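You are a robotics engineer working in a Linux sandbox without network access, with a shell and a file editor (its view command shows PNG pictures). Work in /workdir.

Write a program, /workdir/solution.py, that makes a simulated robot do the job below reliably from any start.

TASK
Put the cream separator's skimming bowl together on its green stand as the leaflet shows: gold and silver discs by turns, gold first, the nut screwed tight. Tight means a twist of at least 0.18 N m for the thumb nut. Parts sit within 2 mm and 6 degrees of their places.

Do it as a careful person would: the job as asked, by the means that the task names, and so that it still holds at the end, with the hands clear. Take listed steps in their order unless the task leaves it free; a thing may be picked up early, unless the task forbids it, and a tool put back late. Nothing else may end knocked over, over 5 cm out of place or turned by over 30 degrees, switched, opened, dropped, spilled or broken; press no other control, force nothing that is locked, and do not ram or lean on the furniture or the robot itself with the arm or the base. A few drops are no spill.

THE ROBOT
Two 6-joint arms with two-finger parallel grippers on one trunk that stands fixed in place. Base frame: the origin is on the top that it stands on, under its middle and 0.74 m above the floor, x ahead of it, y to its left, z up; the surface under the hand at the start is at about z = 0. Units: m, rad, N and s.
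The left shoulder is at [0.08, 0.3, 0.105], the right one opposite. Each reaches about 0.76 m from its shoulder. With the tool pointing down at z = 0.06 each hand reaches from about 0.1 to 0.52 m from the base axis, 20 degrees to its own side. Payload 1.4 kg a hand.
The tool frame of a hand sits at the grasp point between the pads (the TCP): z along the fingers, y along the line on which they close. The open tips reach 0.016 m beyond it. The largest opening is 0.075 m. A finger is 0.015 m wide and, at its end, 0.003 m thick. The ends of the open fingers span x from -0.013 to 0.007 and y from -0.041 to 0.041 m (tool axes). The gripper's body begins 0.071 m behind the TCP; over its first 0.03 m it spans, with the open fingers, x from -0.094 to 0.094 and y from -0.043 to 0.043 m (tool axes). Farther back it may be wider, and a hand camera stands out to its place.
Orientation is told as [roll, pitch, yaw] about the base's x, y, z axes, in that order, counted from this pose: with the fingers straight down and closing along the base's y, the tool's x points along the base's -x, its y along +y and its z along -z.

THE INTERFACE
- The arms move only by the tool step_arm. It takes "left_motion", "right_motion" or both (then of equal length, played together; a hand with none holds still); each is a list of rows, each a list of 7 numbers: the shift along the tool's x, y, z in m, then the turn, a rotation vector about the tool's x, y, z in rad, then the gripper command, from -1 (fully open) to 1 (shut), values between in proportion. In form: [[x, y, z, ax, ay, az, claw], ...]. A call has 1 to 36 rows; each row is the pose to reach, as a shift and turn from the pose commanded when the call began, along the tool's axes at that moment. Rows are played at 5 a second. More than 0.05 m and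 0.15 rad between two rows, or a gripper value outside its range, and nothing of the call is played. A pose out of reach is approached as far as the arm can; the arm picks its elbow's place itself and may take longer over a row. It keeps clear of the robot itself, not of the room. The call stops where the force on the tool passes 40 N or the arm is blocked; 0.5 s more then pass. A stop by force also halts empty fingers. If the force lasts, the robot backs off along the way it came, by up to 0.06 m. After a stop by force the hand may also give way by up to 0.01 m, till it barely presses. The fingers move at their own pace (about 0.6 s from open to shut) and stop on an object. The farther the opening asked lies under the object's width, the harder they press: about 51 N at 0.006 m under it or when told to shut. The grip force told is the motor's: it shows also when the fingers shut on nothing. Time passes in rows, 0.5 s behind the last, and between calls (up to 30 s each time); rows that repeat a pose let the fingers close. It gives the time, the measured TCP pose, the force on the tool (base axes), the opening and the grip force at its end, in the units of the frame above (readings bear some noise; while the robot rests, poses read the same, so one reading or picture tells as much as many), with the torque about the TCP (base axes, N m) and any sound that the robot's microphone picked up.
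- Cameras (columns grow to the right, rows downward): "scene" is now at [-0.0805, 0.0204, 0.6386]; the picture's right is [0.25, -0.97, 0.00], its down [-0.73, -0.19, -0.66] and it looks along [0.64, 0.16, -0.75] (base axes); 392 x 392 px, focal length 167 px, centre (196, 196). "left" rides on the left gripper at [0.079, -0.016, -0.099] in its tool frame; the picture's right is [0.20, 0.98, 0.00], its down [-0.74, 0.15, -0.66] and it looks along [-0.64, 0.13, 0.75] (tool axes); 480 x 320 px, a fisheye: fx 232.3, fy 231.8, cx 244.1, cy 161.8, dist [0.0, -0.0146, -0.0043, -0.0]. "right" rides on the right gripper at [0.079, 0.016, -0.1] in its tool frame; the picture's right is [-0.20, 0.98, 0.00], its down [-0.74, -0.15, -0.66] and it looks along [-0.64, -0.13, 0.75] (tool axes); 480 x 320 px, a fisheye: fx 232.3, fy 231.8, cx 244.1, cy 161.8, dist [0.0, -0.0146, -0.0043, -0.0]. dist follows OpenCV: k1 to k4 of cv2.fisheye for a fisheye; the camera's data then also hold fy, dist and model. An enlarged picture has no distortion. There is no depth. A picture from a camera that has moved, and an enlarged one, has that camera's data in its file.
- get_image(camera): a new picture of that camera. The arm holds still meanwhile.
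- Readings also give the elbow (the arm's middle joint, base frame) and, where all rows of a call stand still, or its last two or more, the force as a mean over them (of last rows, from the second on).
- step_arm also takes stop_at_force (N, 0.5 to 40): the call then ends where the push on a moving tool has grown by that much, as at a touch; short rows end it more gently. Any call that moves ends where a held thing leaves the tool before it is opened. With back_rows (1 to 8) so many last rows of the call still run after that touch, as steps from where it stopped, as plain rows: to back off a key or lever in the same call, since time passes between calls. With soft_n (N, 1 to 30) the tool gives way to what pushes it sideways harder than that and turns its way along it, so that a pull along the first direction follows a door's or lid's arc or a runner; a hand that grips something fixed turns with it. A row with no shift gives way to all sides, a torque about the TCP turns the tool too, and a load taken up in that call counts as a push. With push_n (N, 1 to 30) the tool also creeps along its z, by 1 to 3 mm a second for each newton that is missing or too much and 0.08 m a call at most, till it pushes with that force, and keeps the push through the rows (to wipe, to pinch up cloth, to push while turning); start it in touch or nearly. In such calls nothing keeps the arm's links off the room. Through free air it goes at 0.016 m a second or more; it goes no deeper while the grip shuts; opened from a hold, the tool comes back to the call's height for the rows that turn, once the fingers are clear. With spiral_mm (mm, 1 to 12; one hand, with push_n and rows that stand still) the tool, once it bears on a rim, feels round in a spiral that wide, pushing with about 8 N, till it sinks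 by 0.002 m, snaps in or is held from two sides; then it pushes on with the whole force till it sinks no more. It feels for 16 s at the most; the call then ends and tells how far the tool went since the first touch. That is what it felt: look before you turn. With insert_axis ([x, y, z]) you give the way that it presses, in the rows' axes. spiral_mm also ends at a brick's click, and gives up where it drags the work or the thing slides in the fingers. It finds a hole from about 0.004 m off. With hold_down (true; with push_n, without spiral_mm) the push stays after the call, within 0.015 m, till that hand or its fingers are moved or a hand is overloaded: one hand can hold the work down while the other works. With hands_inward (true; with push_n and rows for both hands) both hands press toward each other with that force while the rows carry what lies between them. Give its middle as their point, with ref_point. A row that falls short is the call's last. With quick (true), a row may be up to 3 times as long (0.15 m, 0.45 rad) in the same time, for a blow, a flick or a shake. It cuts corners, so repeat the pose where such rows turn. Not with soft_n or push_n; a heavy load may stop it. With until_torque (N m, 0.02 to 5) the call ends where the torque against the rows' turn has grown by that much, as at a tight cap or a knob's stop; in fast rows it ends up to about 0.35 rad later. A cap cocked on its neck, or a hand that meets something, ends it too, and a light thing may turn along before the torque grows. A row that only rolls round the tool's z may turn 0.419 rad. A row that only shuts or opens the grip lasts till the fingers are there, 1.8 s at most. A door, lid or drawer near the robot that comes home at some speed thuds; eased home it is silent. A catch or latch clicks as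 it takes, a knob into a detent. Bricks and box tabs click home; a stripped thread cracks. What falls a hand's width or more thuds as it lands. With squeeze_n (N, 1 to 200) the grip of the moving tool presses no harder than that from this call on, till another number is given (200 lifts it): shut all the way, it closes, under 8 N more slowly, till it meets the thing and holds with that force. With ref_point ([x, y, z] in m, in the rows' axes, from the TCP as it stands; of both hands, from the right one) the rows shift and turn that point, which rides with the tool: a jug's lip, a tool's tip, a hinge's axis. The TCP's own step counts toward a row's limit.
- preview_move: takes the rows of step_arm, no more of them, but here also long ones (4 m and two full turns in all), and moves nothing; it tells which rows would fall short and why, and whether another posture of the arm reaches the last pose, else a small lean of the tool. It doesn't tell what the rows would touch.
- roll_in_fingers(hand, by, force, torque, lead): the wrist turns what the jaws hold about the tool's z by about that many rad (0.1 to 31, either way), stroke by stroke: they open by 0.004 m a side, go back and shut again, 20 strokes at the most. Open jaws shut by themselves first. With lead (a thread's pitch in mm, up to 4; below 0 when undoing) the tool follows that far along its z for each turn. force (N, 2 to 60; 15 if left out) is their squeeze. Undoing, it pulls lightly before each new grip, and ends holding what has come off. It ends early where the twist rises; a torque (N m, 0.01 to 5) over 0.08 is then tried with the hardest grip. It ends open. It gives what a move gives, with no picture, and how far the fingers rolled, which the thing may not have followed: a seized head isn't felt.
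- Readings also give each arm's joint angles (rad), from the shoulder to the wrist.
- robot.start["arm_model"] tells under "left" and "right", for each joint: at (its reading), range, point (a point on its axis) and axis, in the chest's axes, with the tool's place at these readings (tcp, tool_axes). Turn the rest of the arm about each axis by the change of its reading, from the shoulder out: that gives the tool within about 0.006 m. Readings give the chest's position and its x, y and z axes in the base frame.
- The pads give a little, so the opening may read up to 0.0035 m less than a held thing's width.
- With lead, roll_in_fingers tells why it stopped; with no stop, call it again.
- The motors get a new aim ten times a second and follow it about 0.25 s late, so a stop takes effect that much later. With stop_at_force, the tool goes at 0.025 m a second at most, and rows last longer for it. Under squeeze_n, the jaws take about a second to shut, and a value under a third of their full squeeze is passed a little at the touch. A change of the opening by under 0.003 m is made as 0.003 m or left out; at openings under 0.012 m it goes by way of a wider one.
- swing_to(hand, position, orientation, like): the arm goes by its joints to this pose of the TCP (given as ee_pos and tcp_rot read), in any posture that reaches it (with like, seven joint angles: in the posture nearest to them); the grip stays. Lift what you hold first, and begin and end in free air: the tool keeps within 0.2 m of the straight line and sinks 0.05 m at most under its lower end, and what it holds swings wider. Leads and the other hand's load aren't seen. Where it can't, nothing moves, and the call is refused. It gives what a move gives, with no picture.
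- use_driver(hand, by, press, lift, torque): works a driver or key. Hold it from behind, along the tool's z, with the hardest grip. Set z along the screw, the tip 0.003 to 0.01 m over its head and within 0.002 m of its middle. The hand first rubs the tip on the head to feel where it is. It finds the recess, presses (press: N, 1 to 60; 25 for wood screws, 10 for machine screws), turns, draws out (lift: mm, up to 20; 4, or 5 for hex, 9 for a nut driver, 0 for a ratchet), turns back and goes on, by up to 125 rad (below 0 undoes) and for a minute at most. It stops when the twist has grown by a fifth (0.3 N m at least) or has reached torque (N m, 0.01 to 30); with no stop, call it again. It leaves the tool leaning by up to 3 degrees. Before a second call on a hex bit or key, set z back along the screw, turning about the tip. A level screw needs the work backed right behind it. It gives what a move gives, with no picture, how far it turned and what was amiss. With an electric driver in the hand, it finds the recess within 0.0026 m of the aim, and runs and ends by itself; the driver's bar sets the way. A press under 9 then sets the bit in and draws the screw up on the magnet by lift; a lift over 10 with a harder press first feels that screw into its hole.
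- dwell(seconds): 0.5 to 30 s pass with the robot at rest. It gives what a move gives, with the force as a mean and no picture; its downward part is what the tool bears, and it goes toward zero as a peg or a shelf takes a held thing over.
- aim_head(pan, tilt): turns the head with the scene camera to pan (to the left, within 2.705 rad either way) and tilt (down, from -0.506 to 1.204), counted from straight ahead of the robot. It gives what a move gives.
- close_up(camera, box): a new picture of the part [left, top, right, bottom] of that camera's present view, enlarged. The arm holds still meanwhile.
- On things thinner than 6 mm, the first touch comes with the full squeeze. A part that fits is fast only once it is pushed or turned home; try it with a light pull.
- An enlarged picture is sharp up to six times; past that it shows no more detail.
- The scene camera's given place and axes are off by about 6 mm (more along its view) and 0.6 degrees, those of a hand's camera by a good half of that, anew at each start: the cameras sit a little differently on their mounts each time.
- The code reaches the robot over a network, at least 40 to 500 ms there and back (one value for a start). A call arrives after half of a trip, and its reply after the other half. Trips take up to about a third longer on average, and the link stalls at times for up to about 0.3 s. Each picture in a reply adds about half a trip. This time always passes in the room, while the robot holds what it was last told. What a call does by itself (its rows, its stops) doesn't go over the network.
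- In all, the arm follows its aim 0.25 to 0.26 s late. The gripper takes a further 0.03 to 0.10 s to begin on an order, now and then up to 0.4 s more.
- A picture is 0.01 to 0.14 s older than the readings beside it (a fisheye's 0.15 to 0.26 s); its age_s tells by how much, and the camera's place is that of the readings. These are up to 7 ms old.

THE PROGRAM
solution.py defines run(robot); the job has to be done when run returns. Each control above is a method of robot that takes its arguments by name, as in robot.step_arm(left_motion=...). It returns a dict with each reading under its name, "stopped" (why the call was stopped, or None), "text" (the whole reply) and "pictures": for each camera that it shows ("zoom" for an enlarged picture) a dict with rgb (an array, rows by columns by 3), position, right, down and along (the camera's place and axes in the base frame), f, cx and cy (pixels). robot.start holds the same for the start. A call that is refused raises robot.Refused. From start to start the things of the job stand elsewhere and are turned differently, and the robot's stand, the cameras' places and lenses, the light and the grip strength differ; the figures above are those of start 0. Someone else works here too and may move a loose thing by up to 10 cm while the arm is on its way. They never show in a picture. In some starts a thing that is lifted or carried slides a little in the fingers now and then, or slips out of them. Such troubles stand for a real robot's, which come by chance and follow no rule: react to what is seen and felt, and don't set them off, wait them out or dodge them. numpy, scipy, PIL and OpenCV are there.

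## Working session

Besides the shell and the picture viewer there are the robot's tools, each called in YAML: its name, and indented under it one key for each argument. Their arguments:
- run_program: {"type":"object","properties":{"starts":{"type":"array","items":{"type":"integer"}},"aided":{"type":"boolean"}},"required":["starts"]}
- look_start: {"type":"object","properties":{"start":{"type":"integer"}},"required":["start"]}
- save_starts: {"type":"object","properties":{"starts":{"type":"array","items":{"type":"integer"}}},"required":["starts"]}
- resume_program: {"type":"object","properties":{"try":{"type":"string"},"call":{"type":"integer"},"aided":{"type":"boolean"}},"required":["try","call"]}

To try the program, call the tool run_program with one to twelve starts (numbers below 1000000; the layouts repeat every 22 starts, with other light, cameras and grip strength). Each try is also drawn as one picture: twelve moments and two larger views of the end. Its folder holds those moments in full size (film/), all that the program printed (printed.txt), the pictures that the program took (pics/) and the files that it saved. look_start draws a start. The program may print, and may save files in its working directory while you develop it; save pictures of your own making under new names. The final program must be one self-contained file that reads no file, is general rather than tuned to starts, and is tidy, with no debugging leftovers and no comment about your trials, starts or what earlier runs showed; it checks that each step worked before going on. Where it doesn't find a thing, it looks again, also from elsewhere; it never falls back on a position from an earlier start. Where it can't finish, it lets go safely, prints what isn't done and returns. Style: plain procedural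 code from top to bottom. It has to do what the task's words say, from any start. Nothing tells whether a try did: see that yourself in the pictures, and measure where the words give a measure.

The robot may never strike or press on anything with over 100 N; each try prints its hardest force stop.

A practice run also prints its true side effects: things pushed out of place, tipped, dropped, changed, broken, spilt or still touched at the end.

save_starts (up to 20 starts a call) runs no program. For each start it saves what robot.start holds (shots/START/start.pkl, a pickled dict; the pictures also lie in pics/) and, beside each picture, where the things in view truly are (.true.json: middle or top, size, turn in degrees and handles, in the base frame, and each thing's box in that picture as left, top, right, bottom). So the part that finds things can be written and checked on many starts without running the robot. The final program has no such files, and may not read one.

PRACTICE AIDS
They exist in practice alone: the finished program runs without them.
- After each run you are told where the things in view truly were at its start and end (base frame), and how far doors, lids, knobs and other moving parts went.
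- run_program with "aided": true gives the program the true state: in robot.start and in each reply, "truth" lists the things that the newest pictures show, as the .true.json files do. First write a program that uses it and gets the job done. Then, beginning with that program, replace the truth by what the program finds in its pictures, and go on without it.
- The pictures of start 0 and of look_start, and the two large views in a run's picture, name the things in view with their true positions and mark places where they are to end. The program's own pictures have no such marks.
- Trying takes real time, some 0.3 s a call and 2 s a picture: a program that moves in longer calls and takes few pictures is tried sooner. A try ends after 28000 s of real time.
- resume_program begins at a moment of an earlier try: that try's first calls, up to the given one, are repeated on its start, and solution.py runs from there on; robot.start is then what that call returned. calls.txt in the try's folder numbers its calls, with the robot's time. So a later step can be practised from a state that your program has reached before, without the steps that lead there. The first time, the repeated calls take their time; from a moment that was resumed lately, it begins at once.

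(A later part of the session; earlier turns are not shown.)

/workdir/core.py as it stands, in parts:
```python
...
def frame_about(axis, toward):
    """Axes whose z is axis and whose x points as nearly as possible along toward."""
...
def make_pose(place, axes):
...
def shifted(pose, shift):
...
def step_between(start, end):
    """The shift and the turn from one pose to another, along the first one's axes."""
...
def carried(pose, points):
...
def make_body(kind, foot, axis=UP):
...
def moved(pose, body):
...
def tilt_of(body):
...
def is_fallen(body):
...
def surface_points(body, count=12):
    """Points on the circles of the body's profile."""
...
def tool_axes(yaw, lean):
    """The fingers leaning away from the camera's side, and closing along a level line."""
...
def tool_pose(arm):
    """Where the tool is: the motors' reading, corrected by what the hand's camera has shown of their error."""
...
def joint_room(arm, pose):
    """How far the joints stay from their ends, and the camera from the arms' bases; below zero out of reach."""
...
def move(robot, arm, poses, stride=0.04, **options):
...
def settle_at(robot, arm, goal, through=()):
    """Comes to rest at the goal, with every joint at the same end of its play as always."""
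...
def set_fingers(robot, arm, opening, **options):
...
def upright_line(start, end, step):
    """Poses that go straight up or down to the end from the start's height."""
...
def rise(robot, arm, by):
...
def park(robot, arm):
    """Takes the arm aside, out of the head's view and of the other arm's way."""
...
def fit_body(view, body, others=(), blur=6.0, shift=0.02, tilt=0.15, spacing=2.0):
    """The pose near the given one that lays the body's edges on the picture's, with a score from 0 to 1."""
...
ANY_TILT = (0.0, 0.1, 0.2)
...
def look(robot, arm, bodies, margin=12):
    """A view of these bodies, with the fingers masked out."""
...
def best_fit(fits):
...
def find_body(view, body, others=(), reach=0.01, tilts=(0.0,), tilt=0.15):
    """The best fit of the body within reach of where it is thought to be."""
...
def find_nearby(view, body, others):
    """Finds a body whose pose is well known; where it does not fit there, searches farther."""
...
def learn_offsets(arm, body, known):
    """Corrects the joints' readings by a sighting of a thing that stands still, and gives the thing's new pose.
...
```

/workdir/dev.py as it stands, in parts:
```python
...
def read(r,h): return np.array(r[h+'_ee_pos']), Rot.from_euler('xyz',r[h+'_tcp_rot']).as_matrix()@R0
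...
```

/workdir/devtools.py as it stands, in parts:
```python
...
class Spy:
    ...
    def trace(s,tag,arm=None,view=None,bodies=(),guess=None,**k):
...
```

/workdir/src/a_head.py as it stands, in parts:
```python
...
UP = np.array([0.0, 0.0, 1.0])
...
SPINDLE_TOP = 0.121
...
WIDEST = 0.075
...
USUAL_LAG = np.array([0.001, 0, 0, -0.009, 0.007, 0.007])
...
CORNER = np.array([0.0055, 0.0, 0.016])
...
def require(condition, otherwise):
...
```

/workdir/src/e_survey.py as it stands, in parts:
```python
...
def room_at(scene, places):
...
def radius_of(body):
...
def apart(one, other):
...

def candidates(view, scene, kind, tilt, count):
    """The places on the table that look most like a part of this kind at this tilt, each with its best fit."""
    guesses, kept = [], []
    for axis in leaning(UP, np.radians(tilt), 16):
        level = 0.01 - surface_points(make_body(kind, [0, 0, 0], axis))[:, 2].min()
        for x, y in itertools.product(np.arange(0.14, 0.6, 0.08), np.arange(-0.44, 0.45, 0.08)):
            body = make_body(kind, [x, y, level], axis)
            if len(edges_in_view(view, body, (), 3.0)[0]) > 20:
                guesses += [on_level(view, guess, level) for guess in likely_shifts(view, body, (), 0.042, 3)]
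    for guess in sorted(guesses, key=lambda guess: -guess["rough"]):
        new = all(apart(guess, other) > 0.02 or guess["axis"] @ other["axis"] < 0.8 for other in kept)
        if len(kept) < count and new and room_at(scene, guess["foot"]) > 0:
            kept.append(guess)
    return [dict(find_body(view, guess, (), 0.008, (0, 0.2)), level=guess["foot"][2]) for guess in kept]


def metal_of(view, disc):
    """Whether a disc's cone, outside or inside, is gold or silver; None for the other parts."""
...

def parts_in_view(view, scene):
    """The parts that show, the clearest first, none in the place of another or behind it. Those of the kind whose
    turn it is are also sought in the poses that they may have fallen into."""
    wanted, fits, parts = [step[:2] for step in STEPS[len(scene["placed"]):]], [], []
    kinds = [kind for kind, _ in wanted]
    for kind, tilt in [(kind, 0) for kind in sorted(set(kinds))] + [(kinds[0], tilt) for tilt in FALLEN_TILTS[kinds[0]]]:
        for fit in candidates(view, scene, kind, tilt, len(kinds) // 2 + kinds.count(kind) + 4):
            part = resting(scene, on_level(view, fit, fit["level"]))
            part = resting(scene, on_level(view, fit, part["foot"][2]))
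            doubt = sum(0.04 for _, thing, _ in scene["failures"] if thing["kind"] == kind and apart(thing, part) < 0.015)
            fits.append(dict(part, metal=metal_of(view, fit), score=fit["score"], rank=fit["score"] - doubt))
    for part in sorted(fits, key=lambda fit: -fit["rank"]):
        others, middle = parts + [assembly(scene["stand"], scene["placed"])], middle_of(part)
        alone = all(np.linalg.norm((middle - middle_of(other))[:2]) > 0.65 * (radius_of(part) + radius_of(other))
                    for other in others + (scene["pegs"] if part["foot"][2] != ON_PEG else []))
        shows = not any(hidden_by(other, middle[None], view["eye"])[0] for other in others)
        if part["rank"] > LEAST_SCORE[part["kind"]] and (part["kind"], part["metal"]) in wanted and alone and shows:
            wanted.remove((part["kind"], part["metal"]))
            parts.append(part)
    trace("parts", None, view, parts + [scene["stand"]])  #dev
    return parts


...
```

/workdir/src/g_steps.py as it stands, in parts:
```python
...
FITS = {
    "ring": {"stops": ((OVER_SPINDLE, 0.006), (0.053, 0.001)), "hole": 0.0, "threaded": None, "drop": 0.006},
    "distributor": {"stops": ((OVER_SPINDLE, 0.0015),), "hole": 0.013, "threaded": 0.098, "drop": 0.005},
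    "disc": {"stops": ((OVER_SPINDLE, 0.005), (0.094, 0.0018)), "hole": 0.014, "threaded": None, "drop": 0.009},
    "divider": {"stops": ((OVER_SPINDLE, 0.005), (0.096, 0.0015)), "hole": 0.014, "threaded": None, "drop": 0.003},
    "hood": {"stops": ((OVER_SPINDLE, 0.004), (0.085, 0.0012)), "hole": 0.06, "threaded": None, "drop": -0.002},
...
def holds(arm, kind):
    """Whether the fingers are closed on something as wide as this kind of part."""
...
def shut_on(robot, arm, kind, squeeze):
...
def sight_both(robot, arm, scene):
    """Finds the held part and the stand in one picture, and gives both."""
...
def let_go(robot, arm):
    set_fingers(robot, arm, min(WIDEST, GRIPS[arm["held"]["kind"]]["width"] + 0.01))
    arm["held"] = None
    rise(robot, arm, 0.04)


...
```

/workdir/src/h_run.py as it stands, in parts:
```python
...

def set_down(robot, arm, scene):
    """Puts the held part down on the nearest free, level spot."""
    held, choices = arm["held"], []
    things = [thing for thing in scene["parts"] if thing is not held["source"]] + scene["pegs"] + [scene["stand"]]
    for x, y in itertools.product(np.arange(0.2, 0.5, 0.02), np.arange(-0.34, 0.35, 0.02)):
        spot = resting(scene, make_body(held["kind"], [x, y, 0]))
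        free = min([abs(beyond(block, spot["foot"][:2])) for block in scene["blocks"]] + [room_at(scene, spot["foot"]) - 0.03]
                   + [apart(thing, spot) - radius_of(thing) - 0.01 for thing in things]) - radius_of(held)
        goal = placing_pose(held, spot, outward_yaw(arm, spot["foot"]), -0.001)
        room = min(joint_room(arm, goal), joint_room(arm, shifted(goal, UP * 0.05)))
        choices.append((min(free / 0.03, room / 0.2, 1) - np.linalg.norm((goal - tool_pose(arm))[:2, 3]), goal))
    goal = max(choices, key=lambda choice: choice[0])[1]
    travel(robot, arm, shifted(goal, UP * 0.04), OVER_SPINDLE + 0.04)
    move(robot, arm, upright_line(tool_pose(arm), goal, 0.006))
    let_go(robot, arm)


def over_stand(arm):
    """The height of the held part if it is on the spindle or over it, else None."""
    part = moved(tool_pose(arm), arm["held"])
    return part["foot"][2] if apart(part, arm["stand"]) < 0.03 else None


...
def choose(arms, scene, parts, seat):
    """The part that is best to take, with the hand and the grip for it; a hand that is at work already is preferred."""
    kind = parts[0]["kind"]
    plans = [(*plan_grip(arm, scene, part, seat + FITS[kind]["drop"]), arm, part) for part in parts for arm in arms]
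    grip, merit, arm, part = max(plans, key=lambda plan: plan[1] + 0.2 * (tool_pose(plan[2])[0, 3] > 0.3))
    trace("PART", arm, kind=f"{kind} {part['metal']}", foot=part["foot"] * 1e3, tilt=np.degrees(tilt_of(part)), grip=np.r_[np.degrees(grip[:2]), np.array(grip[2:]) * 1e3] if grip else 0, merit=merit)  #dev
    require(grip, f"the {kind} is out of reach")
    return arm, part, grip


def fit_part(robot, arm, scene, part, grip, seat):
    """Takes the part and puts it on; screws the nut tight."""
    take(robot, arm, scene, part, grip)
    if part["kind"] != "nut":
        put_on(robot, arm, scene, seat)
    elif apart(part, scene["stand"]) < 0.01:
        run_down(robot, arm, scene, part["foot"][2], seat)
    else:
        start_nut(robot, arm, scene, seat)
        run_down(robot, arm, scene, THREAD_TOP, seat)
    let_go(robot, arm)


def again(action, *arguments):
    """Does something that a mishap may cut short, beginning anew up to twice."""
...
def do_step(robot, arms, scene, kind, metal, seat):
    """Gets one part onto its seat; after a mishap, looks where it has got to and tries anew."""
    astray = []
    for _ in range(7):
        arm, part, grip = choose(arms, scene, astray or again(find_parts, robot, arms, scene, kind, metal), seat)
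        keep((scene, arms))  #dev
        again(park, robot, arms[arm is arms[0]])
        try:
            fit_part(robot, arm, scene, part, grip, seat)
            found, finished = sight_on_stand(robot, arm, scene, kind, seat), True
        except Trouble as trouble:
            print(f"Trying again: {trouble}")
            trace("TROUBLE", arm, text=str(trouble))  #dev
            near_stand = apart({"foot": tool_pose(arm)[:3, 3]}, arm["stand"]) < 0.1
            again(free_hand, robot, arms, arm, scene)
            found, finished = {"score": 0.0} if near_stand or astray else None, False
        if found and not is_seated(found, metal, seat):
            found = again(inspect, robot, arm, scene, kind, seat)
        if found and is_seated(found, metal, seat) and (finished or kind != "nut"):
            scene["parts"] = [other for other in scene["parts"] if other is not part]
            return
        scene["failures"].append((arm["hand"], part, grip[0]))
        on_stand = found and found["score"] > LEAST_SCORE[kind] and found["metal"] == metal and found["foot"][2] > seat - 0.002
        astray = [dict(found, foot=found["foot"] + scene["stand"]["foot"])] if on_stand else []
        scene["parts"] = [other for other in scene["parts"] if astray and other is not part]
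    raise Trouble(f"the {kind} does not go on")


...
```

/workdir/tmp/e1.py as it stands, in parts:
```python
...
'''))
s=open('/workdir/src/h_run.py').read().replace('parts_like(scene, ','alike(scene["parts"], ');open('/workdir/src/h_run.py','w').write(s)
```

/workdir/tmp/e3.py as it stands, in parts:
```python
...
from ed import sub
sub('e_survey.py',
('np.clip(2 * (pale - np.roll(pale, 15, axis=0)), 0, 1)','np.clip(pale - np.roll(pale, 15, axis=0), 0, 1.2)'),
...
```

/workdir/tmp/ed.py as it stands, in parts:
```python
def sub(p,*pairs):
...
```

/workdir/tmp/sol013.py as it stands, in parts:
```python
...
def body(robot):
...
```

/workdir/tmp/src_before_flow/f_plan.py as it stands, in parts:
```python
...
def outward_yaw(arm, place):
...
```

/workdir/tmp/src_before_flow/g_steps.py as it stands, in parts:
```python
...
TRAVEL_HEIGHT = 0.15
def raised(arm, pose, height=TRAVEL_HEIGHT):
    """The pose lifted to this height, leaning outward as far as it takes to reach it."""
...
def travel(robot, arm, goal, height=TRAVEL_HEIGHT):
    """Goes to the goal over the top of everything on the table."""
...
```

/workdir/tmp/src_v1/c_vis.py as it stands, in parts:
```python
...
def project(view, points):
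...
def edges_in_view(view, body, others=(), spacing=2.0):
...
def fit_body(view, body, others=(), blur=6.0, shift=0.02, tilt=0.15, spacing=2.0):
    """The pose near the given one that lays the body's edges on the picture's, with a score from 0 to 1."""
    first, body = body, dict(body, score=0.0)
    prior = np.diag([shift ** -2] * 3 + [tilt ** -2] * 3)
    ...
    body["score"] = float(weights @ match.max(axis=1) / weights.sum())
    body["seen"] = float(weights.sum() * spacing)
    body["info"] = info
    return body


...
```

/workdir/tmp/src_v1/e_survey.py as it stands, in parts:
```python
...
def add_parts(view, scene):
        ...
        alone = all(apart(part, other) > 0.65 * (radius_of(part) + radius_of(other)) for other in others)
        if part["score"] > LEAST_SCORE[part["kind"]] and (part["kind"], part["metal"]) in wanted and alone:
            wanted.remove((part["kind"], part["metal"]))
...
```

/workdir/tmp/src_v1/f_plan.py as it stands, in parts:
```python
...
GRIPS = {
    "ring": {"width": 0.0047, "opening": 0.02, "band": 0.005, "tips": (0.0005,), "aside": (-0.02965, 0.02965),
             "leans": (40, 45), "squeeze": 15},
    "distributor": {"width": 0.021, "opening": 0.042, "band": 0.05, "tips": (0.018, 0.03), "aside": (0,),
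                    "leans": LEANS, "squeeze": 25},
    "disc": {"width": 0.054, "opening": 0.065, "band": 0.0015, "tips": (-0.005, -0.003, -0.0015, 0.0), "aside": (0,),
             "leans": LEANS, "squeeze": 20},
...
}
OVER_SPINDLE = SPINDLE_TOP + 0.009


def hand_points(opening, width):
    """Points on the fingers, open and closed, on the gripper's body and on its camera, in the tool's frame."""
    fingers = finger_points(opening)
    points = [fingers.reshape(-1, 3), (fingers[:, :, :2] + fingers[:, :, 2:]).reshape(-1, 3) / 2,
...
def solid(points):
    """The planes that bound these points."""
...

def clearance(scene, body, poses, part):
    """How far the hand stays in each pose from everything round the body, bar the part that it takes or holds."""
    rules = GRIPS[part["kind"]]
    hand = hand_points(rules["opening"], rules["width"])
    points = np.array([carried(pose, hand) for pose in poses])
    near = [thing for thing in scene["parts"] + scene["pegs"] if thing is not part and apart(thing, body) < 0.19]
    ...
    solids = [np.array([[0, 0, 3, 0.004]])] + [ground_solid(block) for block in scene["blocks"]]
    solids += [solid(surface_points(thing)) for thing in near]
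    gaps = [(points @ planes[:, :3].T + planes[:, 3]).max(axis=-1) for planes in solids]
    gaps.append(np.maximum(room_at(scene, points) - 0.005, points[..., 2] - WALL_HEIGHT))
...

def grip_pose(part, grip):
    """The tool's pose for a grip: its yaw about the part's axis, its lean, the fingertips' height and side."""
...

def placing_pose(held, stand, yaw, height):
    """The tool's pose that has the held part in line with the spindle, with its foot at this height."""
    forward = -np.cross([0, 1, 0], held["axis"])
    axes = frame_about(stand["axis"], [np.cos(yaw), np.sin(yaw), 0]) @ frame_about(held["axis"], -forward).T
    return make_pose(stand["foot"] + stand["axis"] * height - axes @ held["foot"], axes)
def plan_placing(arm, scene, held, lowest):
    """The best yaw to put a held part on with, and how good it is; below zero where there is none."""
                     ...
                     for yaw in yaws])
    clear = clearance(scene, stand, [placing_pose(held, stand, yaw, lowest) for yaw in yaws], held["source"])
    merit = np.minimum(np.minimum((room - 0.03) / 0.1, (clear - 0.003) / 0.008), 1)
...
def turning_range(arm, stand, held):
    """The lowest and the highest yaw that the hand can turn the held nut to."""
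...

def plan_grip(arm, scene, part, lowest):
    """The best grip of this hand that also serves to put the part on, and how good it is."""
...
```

View /workdir/tmp/a.png

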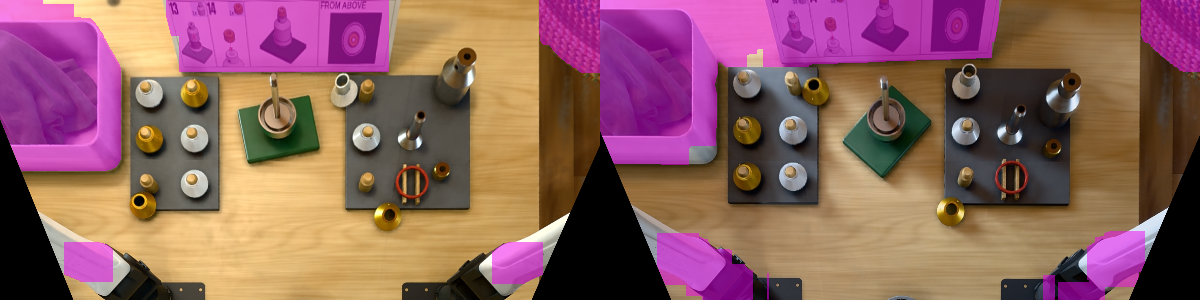

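```bash
cd /workdir && grep -n '"seen"\|"info"' src/*.py | cut -c1-120; cat > tmp/e4.py <<'E'
import sys;sys.path.insert(0,'/workdir/tmp')
from ed import sub
sub('e_survey.py',
('''        if len(kept) < count and new and room_at(scene, guess["foot"]) > 0:
''','''        if len(kept) < count and new and room_at(scene, guess["foot"]) > 0 and in_picture(view, guess) > 0.7:
'''),
('''            if len(edges_in_view(view, body, (), 3.0)[0]) > 20:
''','''            if in_picture(view, body) > 0.3:
'''),
('''def candidates(''','''def in_picture(view, body):
    """The share of the body that lies within the picture."""
    pixels = project(view, surface_points(body))
    return np.mean(((pixels > 0) & (pixels < view["free"].shape[::-1])).all(axis=1))


def candidates('''),
('''            doubt = sum(0.04 for _, thing, _ in scene["failures"] if thing["kind"] == kind and apart(thing, part) < 0.015)
            fits.append(dict(part, metal=metal_of(view, fit), score=fit["score"], rank=fit["score"] - doubt))
    for part in sorted(fits, key=lambda fit: -fit["rank"]):
''','''            doubt = 0.04 * (is_fallen(part) + len(failures_with(scene, part)))
            fits.append(dict(part, metal=metal_of(view, fit), score=fit["score"] - doubt))
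    for part in sorted(fits, key=lambda fit: -fit["score"]):
'''),
('if part["rank"] > LEAST','if part["score"] > LEAST'),
('''def parts_in_view(''','''def failures_with(scene, part):
    """The hand and the yaw of each try that has failed on such a part lying there."""
    return [(hand, yaw) for thing, hand, yaw in scene["failures"]
            if thing["kind"] == part["kind"] and apart(thing, part) < 0.015 and thing["axis"] @ part["axis"] > 0.8]


def parts_in_view('''))
sub('c_vis.py',('''    body["seen"] = float(weights.sum() * spacing)
    body["info"] = info
''',''))
sub('f_plan.py',
('"tips": (-0.005, -0.003, -0.0015, 0.0)','"tips": (-0.0075, -0.005, -0.003, -0.0015, 0.0)'),
('''OVER_SPINDLE = SPINDLE_TOP + 0.009
''','''OVER_SPINDLE = SPINDLE_TOP + 0.009

# A fallen part is gripped across its foot, with this point of the tool, and passed to the other hand at this place.
PAD = np.array([-0.001, 0, 0.008])
MEETING = np.array([0.3, 0, 0.23])
'''),
('''def clearance(scene, body, poses, part):
    """How far the hand stays in each pose from everything round the body, bar the part that it takes or holds."""
    rules = GRIPS[part["kind"]]
    hand = hand_points(rules["opening"], rules["width"])
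''','''def clearance(scene, body, poses, part, grip):
    """How far the hand stays in each pose from everything round the body, bar the part that it takes or holds."""
    hand = hand_points(grip["opening"], grip["width"])
'''),
('''    solids += [solid(surface_points(thing)) for thing in near]
''','''    solids += [solid(corners) for corners in scene["walls"] + [surface_points(thing) for thing in near]]
'''),
('for yaw in yaws], held["source"])','for yaw in yaws], held["source"], held["grip"])'),
)
s=open('/workdir/src/f_plan.py').read()
a=s.index('def grip_pose(');b=s.index('def placing_pose(')
s=s[:a]+'''def heading(yaw):
    return np.array([np.cos(yaw), np.sin(yaw), 0])


def top_grip(kind, toward, lean, tips, aside):
    """A grip from the part's top side. A grip holds the tool's pose in a frame on the part's axis, and where that
    frame's x points toward."""
    depth, axes = GRIPS[kind]["band"] - tips, tool_axes(0, lean)
    ahead = min(0.004, depth * (1 / np.tan(lean) - np.tan(lean)) / 2)
    return dict(GRIPS[kind], tool=make_pose([-ahead, -aside, tips] - axes @ CORNER, axes), toward=toward, aside=aside,
                press=0.003 * (kind == "disc" and tips > -0.004))


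def foot_grip(part, axes):
    """A grip across the part's foot, with the tool as nearly along these axes as that allows."""
    toward, width = np.cross(axes[:, 1], part["axis"]), 2 * radius_of(part)
    along = axes[:, 2] @ frame_about(part["axis"], toward)
    axes, band = tool_axes(0, np.arctan2(along[0], -along[2])), 0.007 if part["kind"] in ("hood", "nut") else 0.001
    return {"tool": make_pose(UP * band - axes @ PAD, axes), "toward": toward, "aside": 0, "press": 0,
            "width": width, "opening": min(WIDEST, width + 0.013), "squeeze": 40}


def grip_pose(part, grip):
    return make_pose(part["foot"], frame_about(part["axis"], grip["toward"])) @ grip["tool"]


def in_hand(pose, body, part, grip):
    """The body as a hand holds it that has this pose, with the part of the scene that it is and the grip on it."""
    return dict(moved(np.linalg.inv(pose), body), source=part, grip=grip)


'''+s[b:]
a=s.index('def plan_grip(')
s=s[:a]+'''def grip_merit(arm, scene, part, grip, lowest):
    """How well a grip from the top side serves to put the part on; below zero where it does not."""
    held = in_hand(grip_pose(part, grip), part, part, grip)
    merit = plan_placing(arm, scene, held, lowest)[1]
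    if merit < 0 or part["kind"] != "nut":
        return merit
    return merit + np.ptp(turning_range(arm, scene["stand"], held))


def top_grips(arm, scene, part, yaws, lowest):
    """The grips for an upright part, each with its yaw and its merit."""
    kind, rules, choices = part["kind"], GRIPS[part["kind"]], []
    heights = rules["tips"] if apart(part, scene["stand"]) > 0.03 else rules["tips"][-1:]
    for lean, aside in itertools.product(np.radians(rules["leans"]), rules["aside"]):
        merit = grip_merit(arm, scene, part, top_grip(kind, heading(0), lean, heights[0], aside), lowest)
        for yaw, (rank, tips) in itertools.product(yaws, enumerate(heights if merit >= 0 else ())):
            choices.append((top_grip(kind, heading(yaw), lean, tips, aside), yaw, merit + (lean if aside else -lean) - 0.2 * rank))
    return choices


def foot_grips(part, yaws):
    """The grips for a fallen part, each with its yaw and its merit."""
    askew = [abs(heading(yaw + np.pi / 2) @ part["axis"]) for yaw in yaws]
    return [(foot_grip(part, tool_axes(yaw, lean)), yaw, -abs(lean - 0.35) - off)
            for yaw, off in zip(yaws, askew) for lean in np.radians(range(0, 41, 10)) if off < 0.3]


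def plan_grip(arm, scene, part, lowest):
    """This hand's best grip on the part, and how good it is."""
    outward, grips, merits = outward_yaw(arm, part["foot"]), [], []
    yaws = outward + np.radians(np.arange(-100, 101, 10))
    failed = [yaw for hand, yaw in failures_with(scene, part) if hand == arm["hand"]]
    for grip, yaw, merit in foot_grips(part, yaws) if is_fallen(part) else top_grips(arm, scene, part, yaws, lowest):
        pose = grip_pose(part, grip)
        room = min(joint_room(arm, pose), joint_room(arm, shifted(pose, 0.06 * UP)))
        tried = sum(0.2 + 0.4 * (abs(yaw - old) < 0.4) for old in failed)
        if room > 0.04:
            grips.append(dict(grip, yaw=yaw))
            merits.append(merit + min(room / 0.15, 1) - 0.15 * abs(yaw - outward) - tried)
    if not grips:
        return None, -np.inf
    clear = clearance(scene, part, [grip_pose(part, grip) for grip in grips], part, grips[0])
    merits = merits + np.minimum(clear - 0.004, 0) / 0.002
    return grips[merits.argmax()], merits.max()


def plan_meeting(giver, taker, scene, lowest):
    """The pose in which one hand offers its fallen part, and the grip for the other, a quarter turn from the first."""
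    held, plans = giver["held"], []
    kind, upright = held["kind"], dict(held["source"], axis=UP)
    tips = GRIPS[kind]["tips"][0]
    lean = max(np.radians([20, 25, 30, 35, 40]),
               key=lambda lean: grip_merit(taker, scene, upright, top_grip(kind, heading(0), lean, tips, 0), lowest) - lean)
    to_tool = np.linalg.inv(make_pose(held["foot"], frame_about(held["axis"], [0, 1, 0])))
    for angles in itertools.product(range(0, 360, 20), range(20, 101, 20), range(0, 360, 20)):
        frame = make_pose(MEETING, Rotation.from_euler("ZYZ", angles, degrees=True).as_matrix())
        room = joint_room(giver, frame @ to_tool)
        for side in (-1, 1) if room > 0.1 else ():
            grip = top_grip(kind, side * frame[:3, 0], lean, tips, 0)
            pose = grip_pose(make_body(kind, MEETING, frame[:3, 2]), grip)
            plans.append((min(room, *(joint_room(taker, shifted(pose, frame[:3, 2] * back)) for back in (0, 0.1))), frame @ to_tool, grip))
    return max(plans, key=lambda plan: plan[0])[1:]
'''
s=s.replace('frame_about(stand["axis"], [np.cos(yaw), np.sin(yaw), 0])','frame_about(stand["axis"], heading(yaw))')
open('/workdir/src/f_plan.py','w').write(s)
E
python tmp/e4.py; tail -c 300 tmp/src_v1/f_plan.py; sed -n 1,90p src/g_steps.py | tail -62; grep -n "holds(\|shut_on(" src/*.py | cut -c1-150
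```

```text
src/c_vis.py:127:    body["seen"] = float(weights.sum() * spacing)
src/c_vis.py:128:    body["info"] = info
s[-1]))
                merits.append(merit + min(room / 0.15, 1) - 0.15 * abs(yaw - outward) - 0.2 * rank - again)
    if not grips:
        return None, -np.inf
    merits = merits + np.minimum(clearance(scene, part, poses, part) - 0.004, 0) / 0.002
    return grips[merits.argmax()], merits.max()

def holds(arm, kind):
    """Whether the fingers are closed on something as wide as this kind of part."""
    width = GRIPS[kind]["width"]
    return max(0.0015, width - 0.0045) < arm["width"] < width + 0.002 and arm["force"] > 5


def shut_on(robot, arm, kind, squeeze):
    set_fingers(robot, arm, 0.0, squeeze_n=squeeze)
    if not holds(arm, kind):
        set_fingers(robot, arm, 0.0)
    trace("shut", arm)  #dev
    require(holds(arm, kind), f"the fingers missed the {kind}")


def sight_part(robot, arm, scene, part, guess, reach):
    """Finds the part with the hand's camera, and gives its pose."""
    view = look(robot, arm, [guess], 12 + reach * 1500)
    others = [dict(other, foot=other["foot"] + guess["foot"] - part["foot"]) for other in scene["parts"]
              if other is not part and apart(other, part) < 0.1]
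    found = find_body(view, guess, others, reach, ANY_TILT) if reach > 0.01 else find_nearby(view, guess, others)
    trace("sight", arm, view, [found], guess=guess)  #dev
    require(found["score"] > 0.55 and metal_of(view, found) == part["metal"], f"the {part['kind']} is not where it was")
    return learn_offsets(arm, found, (*part["foot"][:2], part["foot"][2] if tilt_of(part) == 0 else None))


def take(robot, arm, scene, part, grip):
    """Comes down on the part and grips it."""
    kind, rules = part["kind"], GRIPS[part["kind"]]
    hover = max(0.045, height_of(kind) + 0.018 - grip[2], SPINDLE_TOP * (apart(part, scene["stand"]) < 0.03) - part["foot"][2])
    arm["opening"] = rules["opening"]
    found, over = part, TRAVEL_HEIGHT
    # An arm whose readings have not been corrected yet looks from higher up first.
    for height in [hover + 0.045] * (not arm["sightings"]) + [hover]:
        travel(robot, arm, raised(arm, shifted(grip_pose(found, grip), UP * height), 0.0), over)
        found, over = sight_part(robot, arm, scene, part, found, 0.03 if arm["sightings"] else 0.04), 0.0
    require(np.linalg.norm(found["axis"] - part["axis"]) < 0.15, f"the {kind} does not lie as it did")
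    above, near = (shifted(grip_pose(found, grip), UP * height) for height in (hover, 0.012))
    settle_at(robot, arm, near, [raised(arm, pose, 0.0) for pose in [above] + upright_line(above, near, 0.02)[:-1]])
    for looks_left in (3, 2, 1, 0):
        found = sight_part(robot, arm, scene, part, found, 0.006)
        goal = grip_pose(found, grip)
        miss = (goal - tool_pose(arm))[:2, 3]
        trace("miss", arm, miss=miss * 1e3)  #dev
        if np.linalg.norm(miss) < 0.002 or not looks_left:
            break
        settle_at(robot, arm, shifted(goal, UP * 0.012))
    goal = shifted(goal, -UP * 0.003 * (grip[2] > -0.004 and kind == "disc"))
    move(robot, arm, upright_line(tool_pose(arm), goal, 0.006))
    trace("down", arm, err=step_between(goal, tool_pose(arm)) * 1e3)  #dev
    shut_on(robot, arm, kind, rules["squeeze"])
    held = dict(moved(np.linalg.inv(tool_pose(arm)), found), source=part)
    arm["held"] = dict(held, foot=held["foot"] * [1, 0, 1] + [0, grip[3], 0])


def sight_both(robot, arm, scene):
    """Finds the held part and the stand in one picture, and gives both."""
    kind, reach = arm["held"]["kind"], 0.008 if arm["stand"]["sighted"] else 0.03
    require(holds(arm, kind), f"the {kind} slipped out")
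    guess = assembly(arm["stand"], scene["placed"])
    view = look(robot, arm, [moved(tool_pose(arm), arm["held"]), guess], 6 + reach * 700)
    part = find_nearby(view, moved(tool_pose(arm), arm["held"]), [guess])
src/g_steps.py:30:def holds(arm, kind):
src/g_steps.py:36:def shut_on(robot, arm, kind, squeeze):
src/g_steps.py:38:    if not holds(arm, kind):
src/g_steps.py:41:    require(holds(arm, kind), f"the fingers missed the {kind}")
src/g_steps.py:79:    shut_on(robot, arm, kind, rules["squeeze"])
src/g_steps.py:87:    require(holds(arm, kind), f"the {kind} slipped out")
src/g_steps.py:123:    require(holds(arm, arm["held"]["kind"]), f"the {arm['held']['kind']} slipped out")
src/g_steps.py:227:        require(holds(arm, "nut"), "the nut is not between the fingers")
src/g_steps.py:245:        shut_on(robot, arm, "nut", 200)
src/h_run.py:30:    if arm["held"] is not None and holds(arm, arm["held"]["kind"]):
```

```bash
cd /workdir && cat > tmp/e5.py <<'E'
import sys;sys.path.insert(0,'/workdir/tmp')
from ed import sub
sub('f_plan.py',('''toward=toward, aside=aside,
                press=''','''toward=toward, aside=aside,
                at_foot=False, press='''),('''"aside": 0, "press": 0,''','''"aside": 0, "at_foot": True, "press": 0,'''))
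s=open('/workdir/src/g_steps.py').read()
a=s.index('def holds(');b=s.index('def sight_both(')
s=s[:a]+'''def holds(arm):
    """Whether the fingers are closed on something as wide as the part that they should hold."""
    width = arm["held"]["grip"]["width"]
    return max(0.0015, width - 0.0045) < arm["width"] < width + 0.002 and arm["force"] > 5


def check_hold(arm):
    require(holds(arm), f"the {arm['held']['kind']} is not between the fingers")


def shut(robot, arm, squeeze):
    set_fingers(robot, arm, 0.0, squeeze_n=squeeze)
    if not holds(arm):
        set_fingers(robot, arm, 0.0)
    trace("shut", arm)  #dev
    check_hold(arm)


def grasp(robot, arm, part, found, grip):
    """Shuts the fingers on the part where it was found, which centres it between them."""
    arm["held"] = in_hand(tool_pose(arm), found, part, grip)
    arm["held"]["foot"][1] = grip["aside"]
    shut(robot, arm, grip["squeeze"])


def sight_part(robot, arm, scene, part, guess, reach):
    """Finds the part with the hand's camera, and gives its pose."""
    view = look(robot, arm, [guess], 12 + reach * 1500)
    found = find_body(view, guess, (), reach, ANY_TILT) if reach > 0.01 else find_nearby(view, guess, ())
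    others = [dict(other, foot=other["foot"] + found["foot"] - part["foot"]) for other in scene["parts"] + scene["pegs"]
              if other is not part and 0.02 < apart(other, part) < 0.1]
    found = best_fit([found, fit_body(view, found, others, 2.5)])
    trace("sight", arm, view, [found], guess=guess)  #dev
    require(found["score"] > 0.55 and metal_of(view, found) == part["metal"], f"the {part['kind']} is not where it was")
    return learn_offsets(arm, found, (*part["foot"][:2], part["foot"][2] if tilt_of(part) == 0 else None))


def take(robot, arm, scene, part, grip):
    """Comes down on the part and grips it."""
    top = SPINDLE_TOP if apart(part, scene["stand"]) < 0.03 else surface_points(part)[:, 2].max() + 0.018
    hover = max(0.045, top - carried(grip_pose(part, grip), CORNER)[2])
    arm["opening"] = grip["opening"]
    found, over = part, TRAVEL_HEIGHT
    # An arm whose readings have not been corrected yet looks from higher up first.
    for height in [hover + 0.045] * (not arm["sightings"]) + [hover]:
        travel(robot, arm, raised(arm, shifted(grip_pose(found, grip), UP * height), 0.0), over)
        found, over = sight_part(robot, arm, scene, part, found, 0.03 if arm["sightings"] else 0.04), 0.0
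    require(np.linalg.norm(found["axis"] - part["axis"]) < 0.2, f"the {part['kind']} does not lie as it did")
    above, near = (shifted(grip_pose(found, grip), UP * height) for height in (hover, 0.012))
    settle_at(robot, arm, near, [raised(arm, pose, 0.0) for pose in [above] + upright_line(above, near, 0.02)[:-1]])
    for looks_left in (3, 2, 1, 0):
        found = sight_part(robot, arm, scene, part, found, 0.006)
        goal = grip_pose(found, grip)
        miss = (goal - tool_pose(arm))[:2, 3]
        trace("miss", arm, miss=miss * 1e3, roll=step_between(goal, tool_pose(arm))[3:] * 1e3)  #dev
        if np.linalg.norm(miss) < 0.002 or not looks_left:
            break
        settle_at(robot, arm, shifted(goal, UP * 0.012))
    move(robot, arm, upright_line(tool_pose(arm), shifted(goal, -UP * grip["press"]), 0.006))
    trace("down", arm, err=step_between(goal, tool_pose(arm)) * 1e3)  #dev
    grasp(robot, arm, part, found, grip)


def withdraw(robot, arm):
    """Opens the fingers in free air, draws them straight back and takes the arm aside."""
    arm["held"], here = None, tool_pose(arm)
    set_fingers(robot, arm, min(WIDEST, arm["width"] + 0.015))
    move(robot, arm, [shifted(here, -0.05 * here[:3, 2])], 0.02)
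    park(robot, arm)


def hand_over(robot, giver, taker, scene, lowest):
    """Holds a fallen part up with its top toward the other hand, which takes hold of it."""
    rise(robot, giver, 0.04)
    pose, grip = plan_meeting(giver, taker, scene, lowest)
    travel(robot, giver, pose, 0.2)
    check_hold(giver)
    part = found = moved(tool_pose(giver), giver["held"])
    taker["opening"], taker["lag"] = grip["opening"], USUAL_LAG
    try:
        for back, reach in ((0.1, 0.04), (0.06, 0.015), (0.012, 0.006)):
            settle_at(robot, taker, shifted(grip_pose(found, grip), found["axis"] * back))
            found = sight_part(robot, taker, scene, part, found, reach)
        move(robot, taker, [grip_pose(found, grip)], 0.006)
        trace("down", taker, err=step_between(grip_pose(found, grip), tool_pose(taker)) * 1e3)  #dev
        grasp(robot, taker, part["source"], found, grip)
    except Trouble:
        withdraw(robot, taker)
        raise


'''+s[b:]
open('/workdir/src/g_steps.py','w').write(s)
sub('g_steps.py',
('''    require(holds(arm, kind), f"the {kind} slipped out")
''','''    check_hold(arm)
'''),
('''    require(holds(arm, arm["held"]["kind"]), f"the {arm['held']['kind']} slipped out")
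''','''    check_hold(arm)
'''),
('''        require(holds(arm, "nut"), "the nut is not between the fingers")
''','''        check_hold(arm)
'''),
('shut_on(robot, arm, "nut", 200)','shut(robot, arm, 200)'),
('GRIPS[arm["held"]["kind"]]["width"] + 0.01','arm["held"]["grip"]["width"] + 0.01'),
('"threaded": None, "drop": 0.009}','"threaded": None, "drop": 0.01}'))
s=open('/workdir/src/h_run.py').read()
a=s.index('def set_down(');b=s.index('def over_stand(')
print(s[a:b])
sub('h_run.py',
('''def set_down(robot, arm, scene):
    """Puts the held part down on the nearest free, level spot."""
''','''def free_spot(arm, scene):
    """The tool's pose that stands the held part on the nearest free, level spot."""
'''),
('''    goal = max(choices, key=lambda choice: choice[0])[1]
    travel(''','''    return max(choices, key=lambda choice: choice[0])[1]


def set_down(robot, arm, scene):
    """Puts the held part down; one that is held by its foot goes back to where it lay."""
    held = arm["held"]
    goal = grip_pose(held["source"], held["grip"]) if held["grip"]["at_foot"] else free_spot(arm, scene)
    travel('''),
('holds(arm, arm["held"]["kind"])','holds(arm)'),
('''grip=np.r_[np.degrees(grip[:2]), np.array(grip[2:]) * 1e3] if grip else 0''','''grip=np.r_[np.degrees([grip["yaw"], np.arctan2(grip["tool"][0, 2], -grip["tool"][2, 2])]), carried(grip["tool"], CORNER)[2] * 1e3, grip["aside"] * 1e3] if grip else 0'''),
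('''def fit_part(robot, arm, scene, part, grip, seat):
    """Takes the part and puts it on; screws the nut tight."""
    take(robot, arm, scene, part, grip)
''','''def fit_part(robot, arm, scene, part, seat):
    """Puts the held part on; screws the nut tight."""
'''),
('''        again(park, robot, arms[arm is arms[0]])
        try:
            fit_part(robot, arm, scene, part, grip, seat)
''','''        other = arms[arm is arms[0]]
        again(park, robot, other)
        attempt = (part, arm["hand"], grip["yaw"])
        try:
            take(robot, arm, scene, part, grip)
            if grip["at_foot"]:
                hand_over(robot, arm, other, scene, seat + FITS[kind]["drop"])
                arm, other = other, arm
                again(withdraw, robot, other)
            fit_part(robot, arm, scene, part, seat)
'''),
('''scene["failures"].append((arm["hand"], part, grip[0]))''','''scene["failures"].append(attempt)'''),
('''            scene["parts"] = [other for other in scene["parts"] if other is not part]''','''            scene["parts"] = [thing for thing in scene["parts"] if thing is not part]'''),
('''[other for other in scene["parts"] if astray and other is not part]''','''[thing for thing in scene["parts"] if astray and thing is not part]'''))
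E
python tmp/e5.py; python build.py; cat tmp/pl.py
```

```text
def set_down(robot, arm, scene):
    """Puts the held part down on the nearest free, level spot."""
    held, choices = arm["held"], []
    things = [thing for thing in scene["parts"] if thing is not held["source"]] + scene["pegs"] + [scene["stand"]]
    for x, y in itertools.product(np.arange(0.2, 0.5, 0.02), np.arange(-0.34, 0.35, 0.02)):
        spot = resting(scene, make_body(held["kind"], [x, y, 0]))
        free = min([abs(beyond(block, spot["foot"][:2])) for block in scene["blocks"]] + [room_at(scene, spot["foot"]) - 0.03]
                   + [apart(thing, spot) - radius_of(thing) - 0.01 for thing in things]) - radius_of(held)
        goal = placing_pose(held, spot, outward_yaw(arm, spot["foot"]), -0.001)
        room = min(joint_room(arm, goal), joint_room(arm, shifted(goal, UP * 0.05)))
        choices.append((min(free / 0.03, room / 0.2, 1) - np.linalg.norm((goal - tool_pose(arm))[:2, 3]), goal))
    goal = max(choices, key=lambda choice: choice[0])[1]
    travel(robot, arm, shifted(goal, UP * 0.04), OVER_SPINDLE + 0.04)
    move(robot, arm, upright_line(tool_pose(arm), goal, 0.006))
    let_go(robot, arm)



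import sys;sys.path.insert(0,'/workdir')
from devtools import *
import core
from multiprocessing import Pool
core.trace=lambda *a,**k:0
class R: pass
def job(s):
    r=R();r.start=pickle.load(open(f'shots/{s}/start.pkl','rb'));arms=[make_arm(r,h) for h in SIDE]
    S=scene_from_truth(truth_of(s));S.update(failures=[],placed=[])
    room=np.ones(MAP_PLACES.shape[:2],np.uint8)
    for o in truth_of(s):
        if o['name']=='wash pan' or 'leaflet' in o['name']: room[beyond(dict(middle=np.array(o['centre'][:2]),yaw=np.radians(o['yaw']),size=np.array(o['size'])),MAP_PLACES)<0]=0
    S['room']=np.minimum(cv2.distanceTransform(room,cv2.DIST_L2,5)*MAP_CELL,1)
    for p in S['parts']:p['metal']=p['colour']
    o=[]
    for kind,metal,seat in STEPS:
        plans=[(*plan_grip(a,S,p,seat+FITS[kind]['drop']),a,p) for p in parts_like(S,kind,metal) for a in arms]
        if not plans: o.append(f'{kind[:3]}:none');continue
        g,m,a,p=max(plans,key=lambda x:x[1]);S['parts']=[q for q in S['parts'] if q is not p]
        if m<1 or kind=='nut' and m<3.5 or kind=='ring' and m<3: o.append(f"{kind[:4]}:{a['hand'][0]}{m:.1f}/{np.degrees(g[1]):.0f}")
    return f"{s} stand {S['stand']['foot'][:2].round(2)} "+' '.join(o)
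if __name__=='__main__':
    with Pool(2) as p: print('\n'.join(p.map(job,range(20))))
```

```bash
cd /workdir && ls && wc -l src/* && cat build.py
```

```text
__pycache__
build.py
cal1.py
cal2.py
cal3.py
cal4.py
cal5.py
cal6.py
cal7.py
core.py
dev.py
devtools.py
final.py
kin.py
lagan.py
lg.sh
pics
runs
shots
show.py
solution.py
src
start0
tmp
tools_m.py
vis.py
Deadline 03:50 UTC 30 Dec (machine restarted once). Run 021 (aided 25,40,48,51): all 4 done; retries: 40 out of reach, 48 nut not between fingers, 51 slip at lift
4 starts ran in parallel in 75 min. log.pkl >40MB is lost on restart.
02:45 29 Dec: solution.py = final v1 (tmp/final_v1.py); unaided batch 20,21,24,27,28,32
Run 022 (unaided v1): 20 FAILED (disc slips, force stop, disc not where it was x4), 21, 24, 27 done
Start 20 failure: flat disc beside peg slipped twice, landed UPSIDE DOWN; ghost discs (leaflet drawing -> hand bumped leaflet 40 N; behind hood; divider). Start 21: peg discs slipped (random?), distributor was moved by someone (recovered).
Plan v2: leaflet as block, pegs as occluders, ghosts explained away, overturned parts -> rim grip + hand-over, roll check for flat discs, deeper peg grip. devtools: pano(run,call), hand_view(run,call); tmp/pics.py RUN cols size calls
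   78 src/a_head.py
  230 src/b_geom.py
  159 src/c_vis.py
  133 src/d_look.py
  260 src/e_survey.py
  192 src/f_plan.py
  292 src/g_steps.py
  152 src/h_run.py
 1496 total
import glob,sys
src=''.join(open(f).read() for f in sorted(glob.glob('/workdir/src/[a-z]_*.py')))
open('/workdir/core.py','w').write(src)
open('/workdir/final.py','w').write(''.join(l for l in src.splitlines(True) if not l.rstrip().endswith('#dev')))
```

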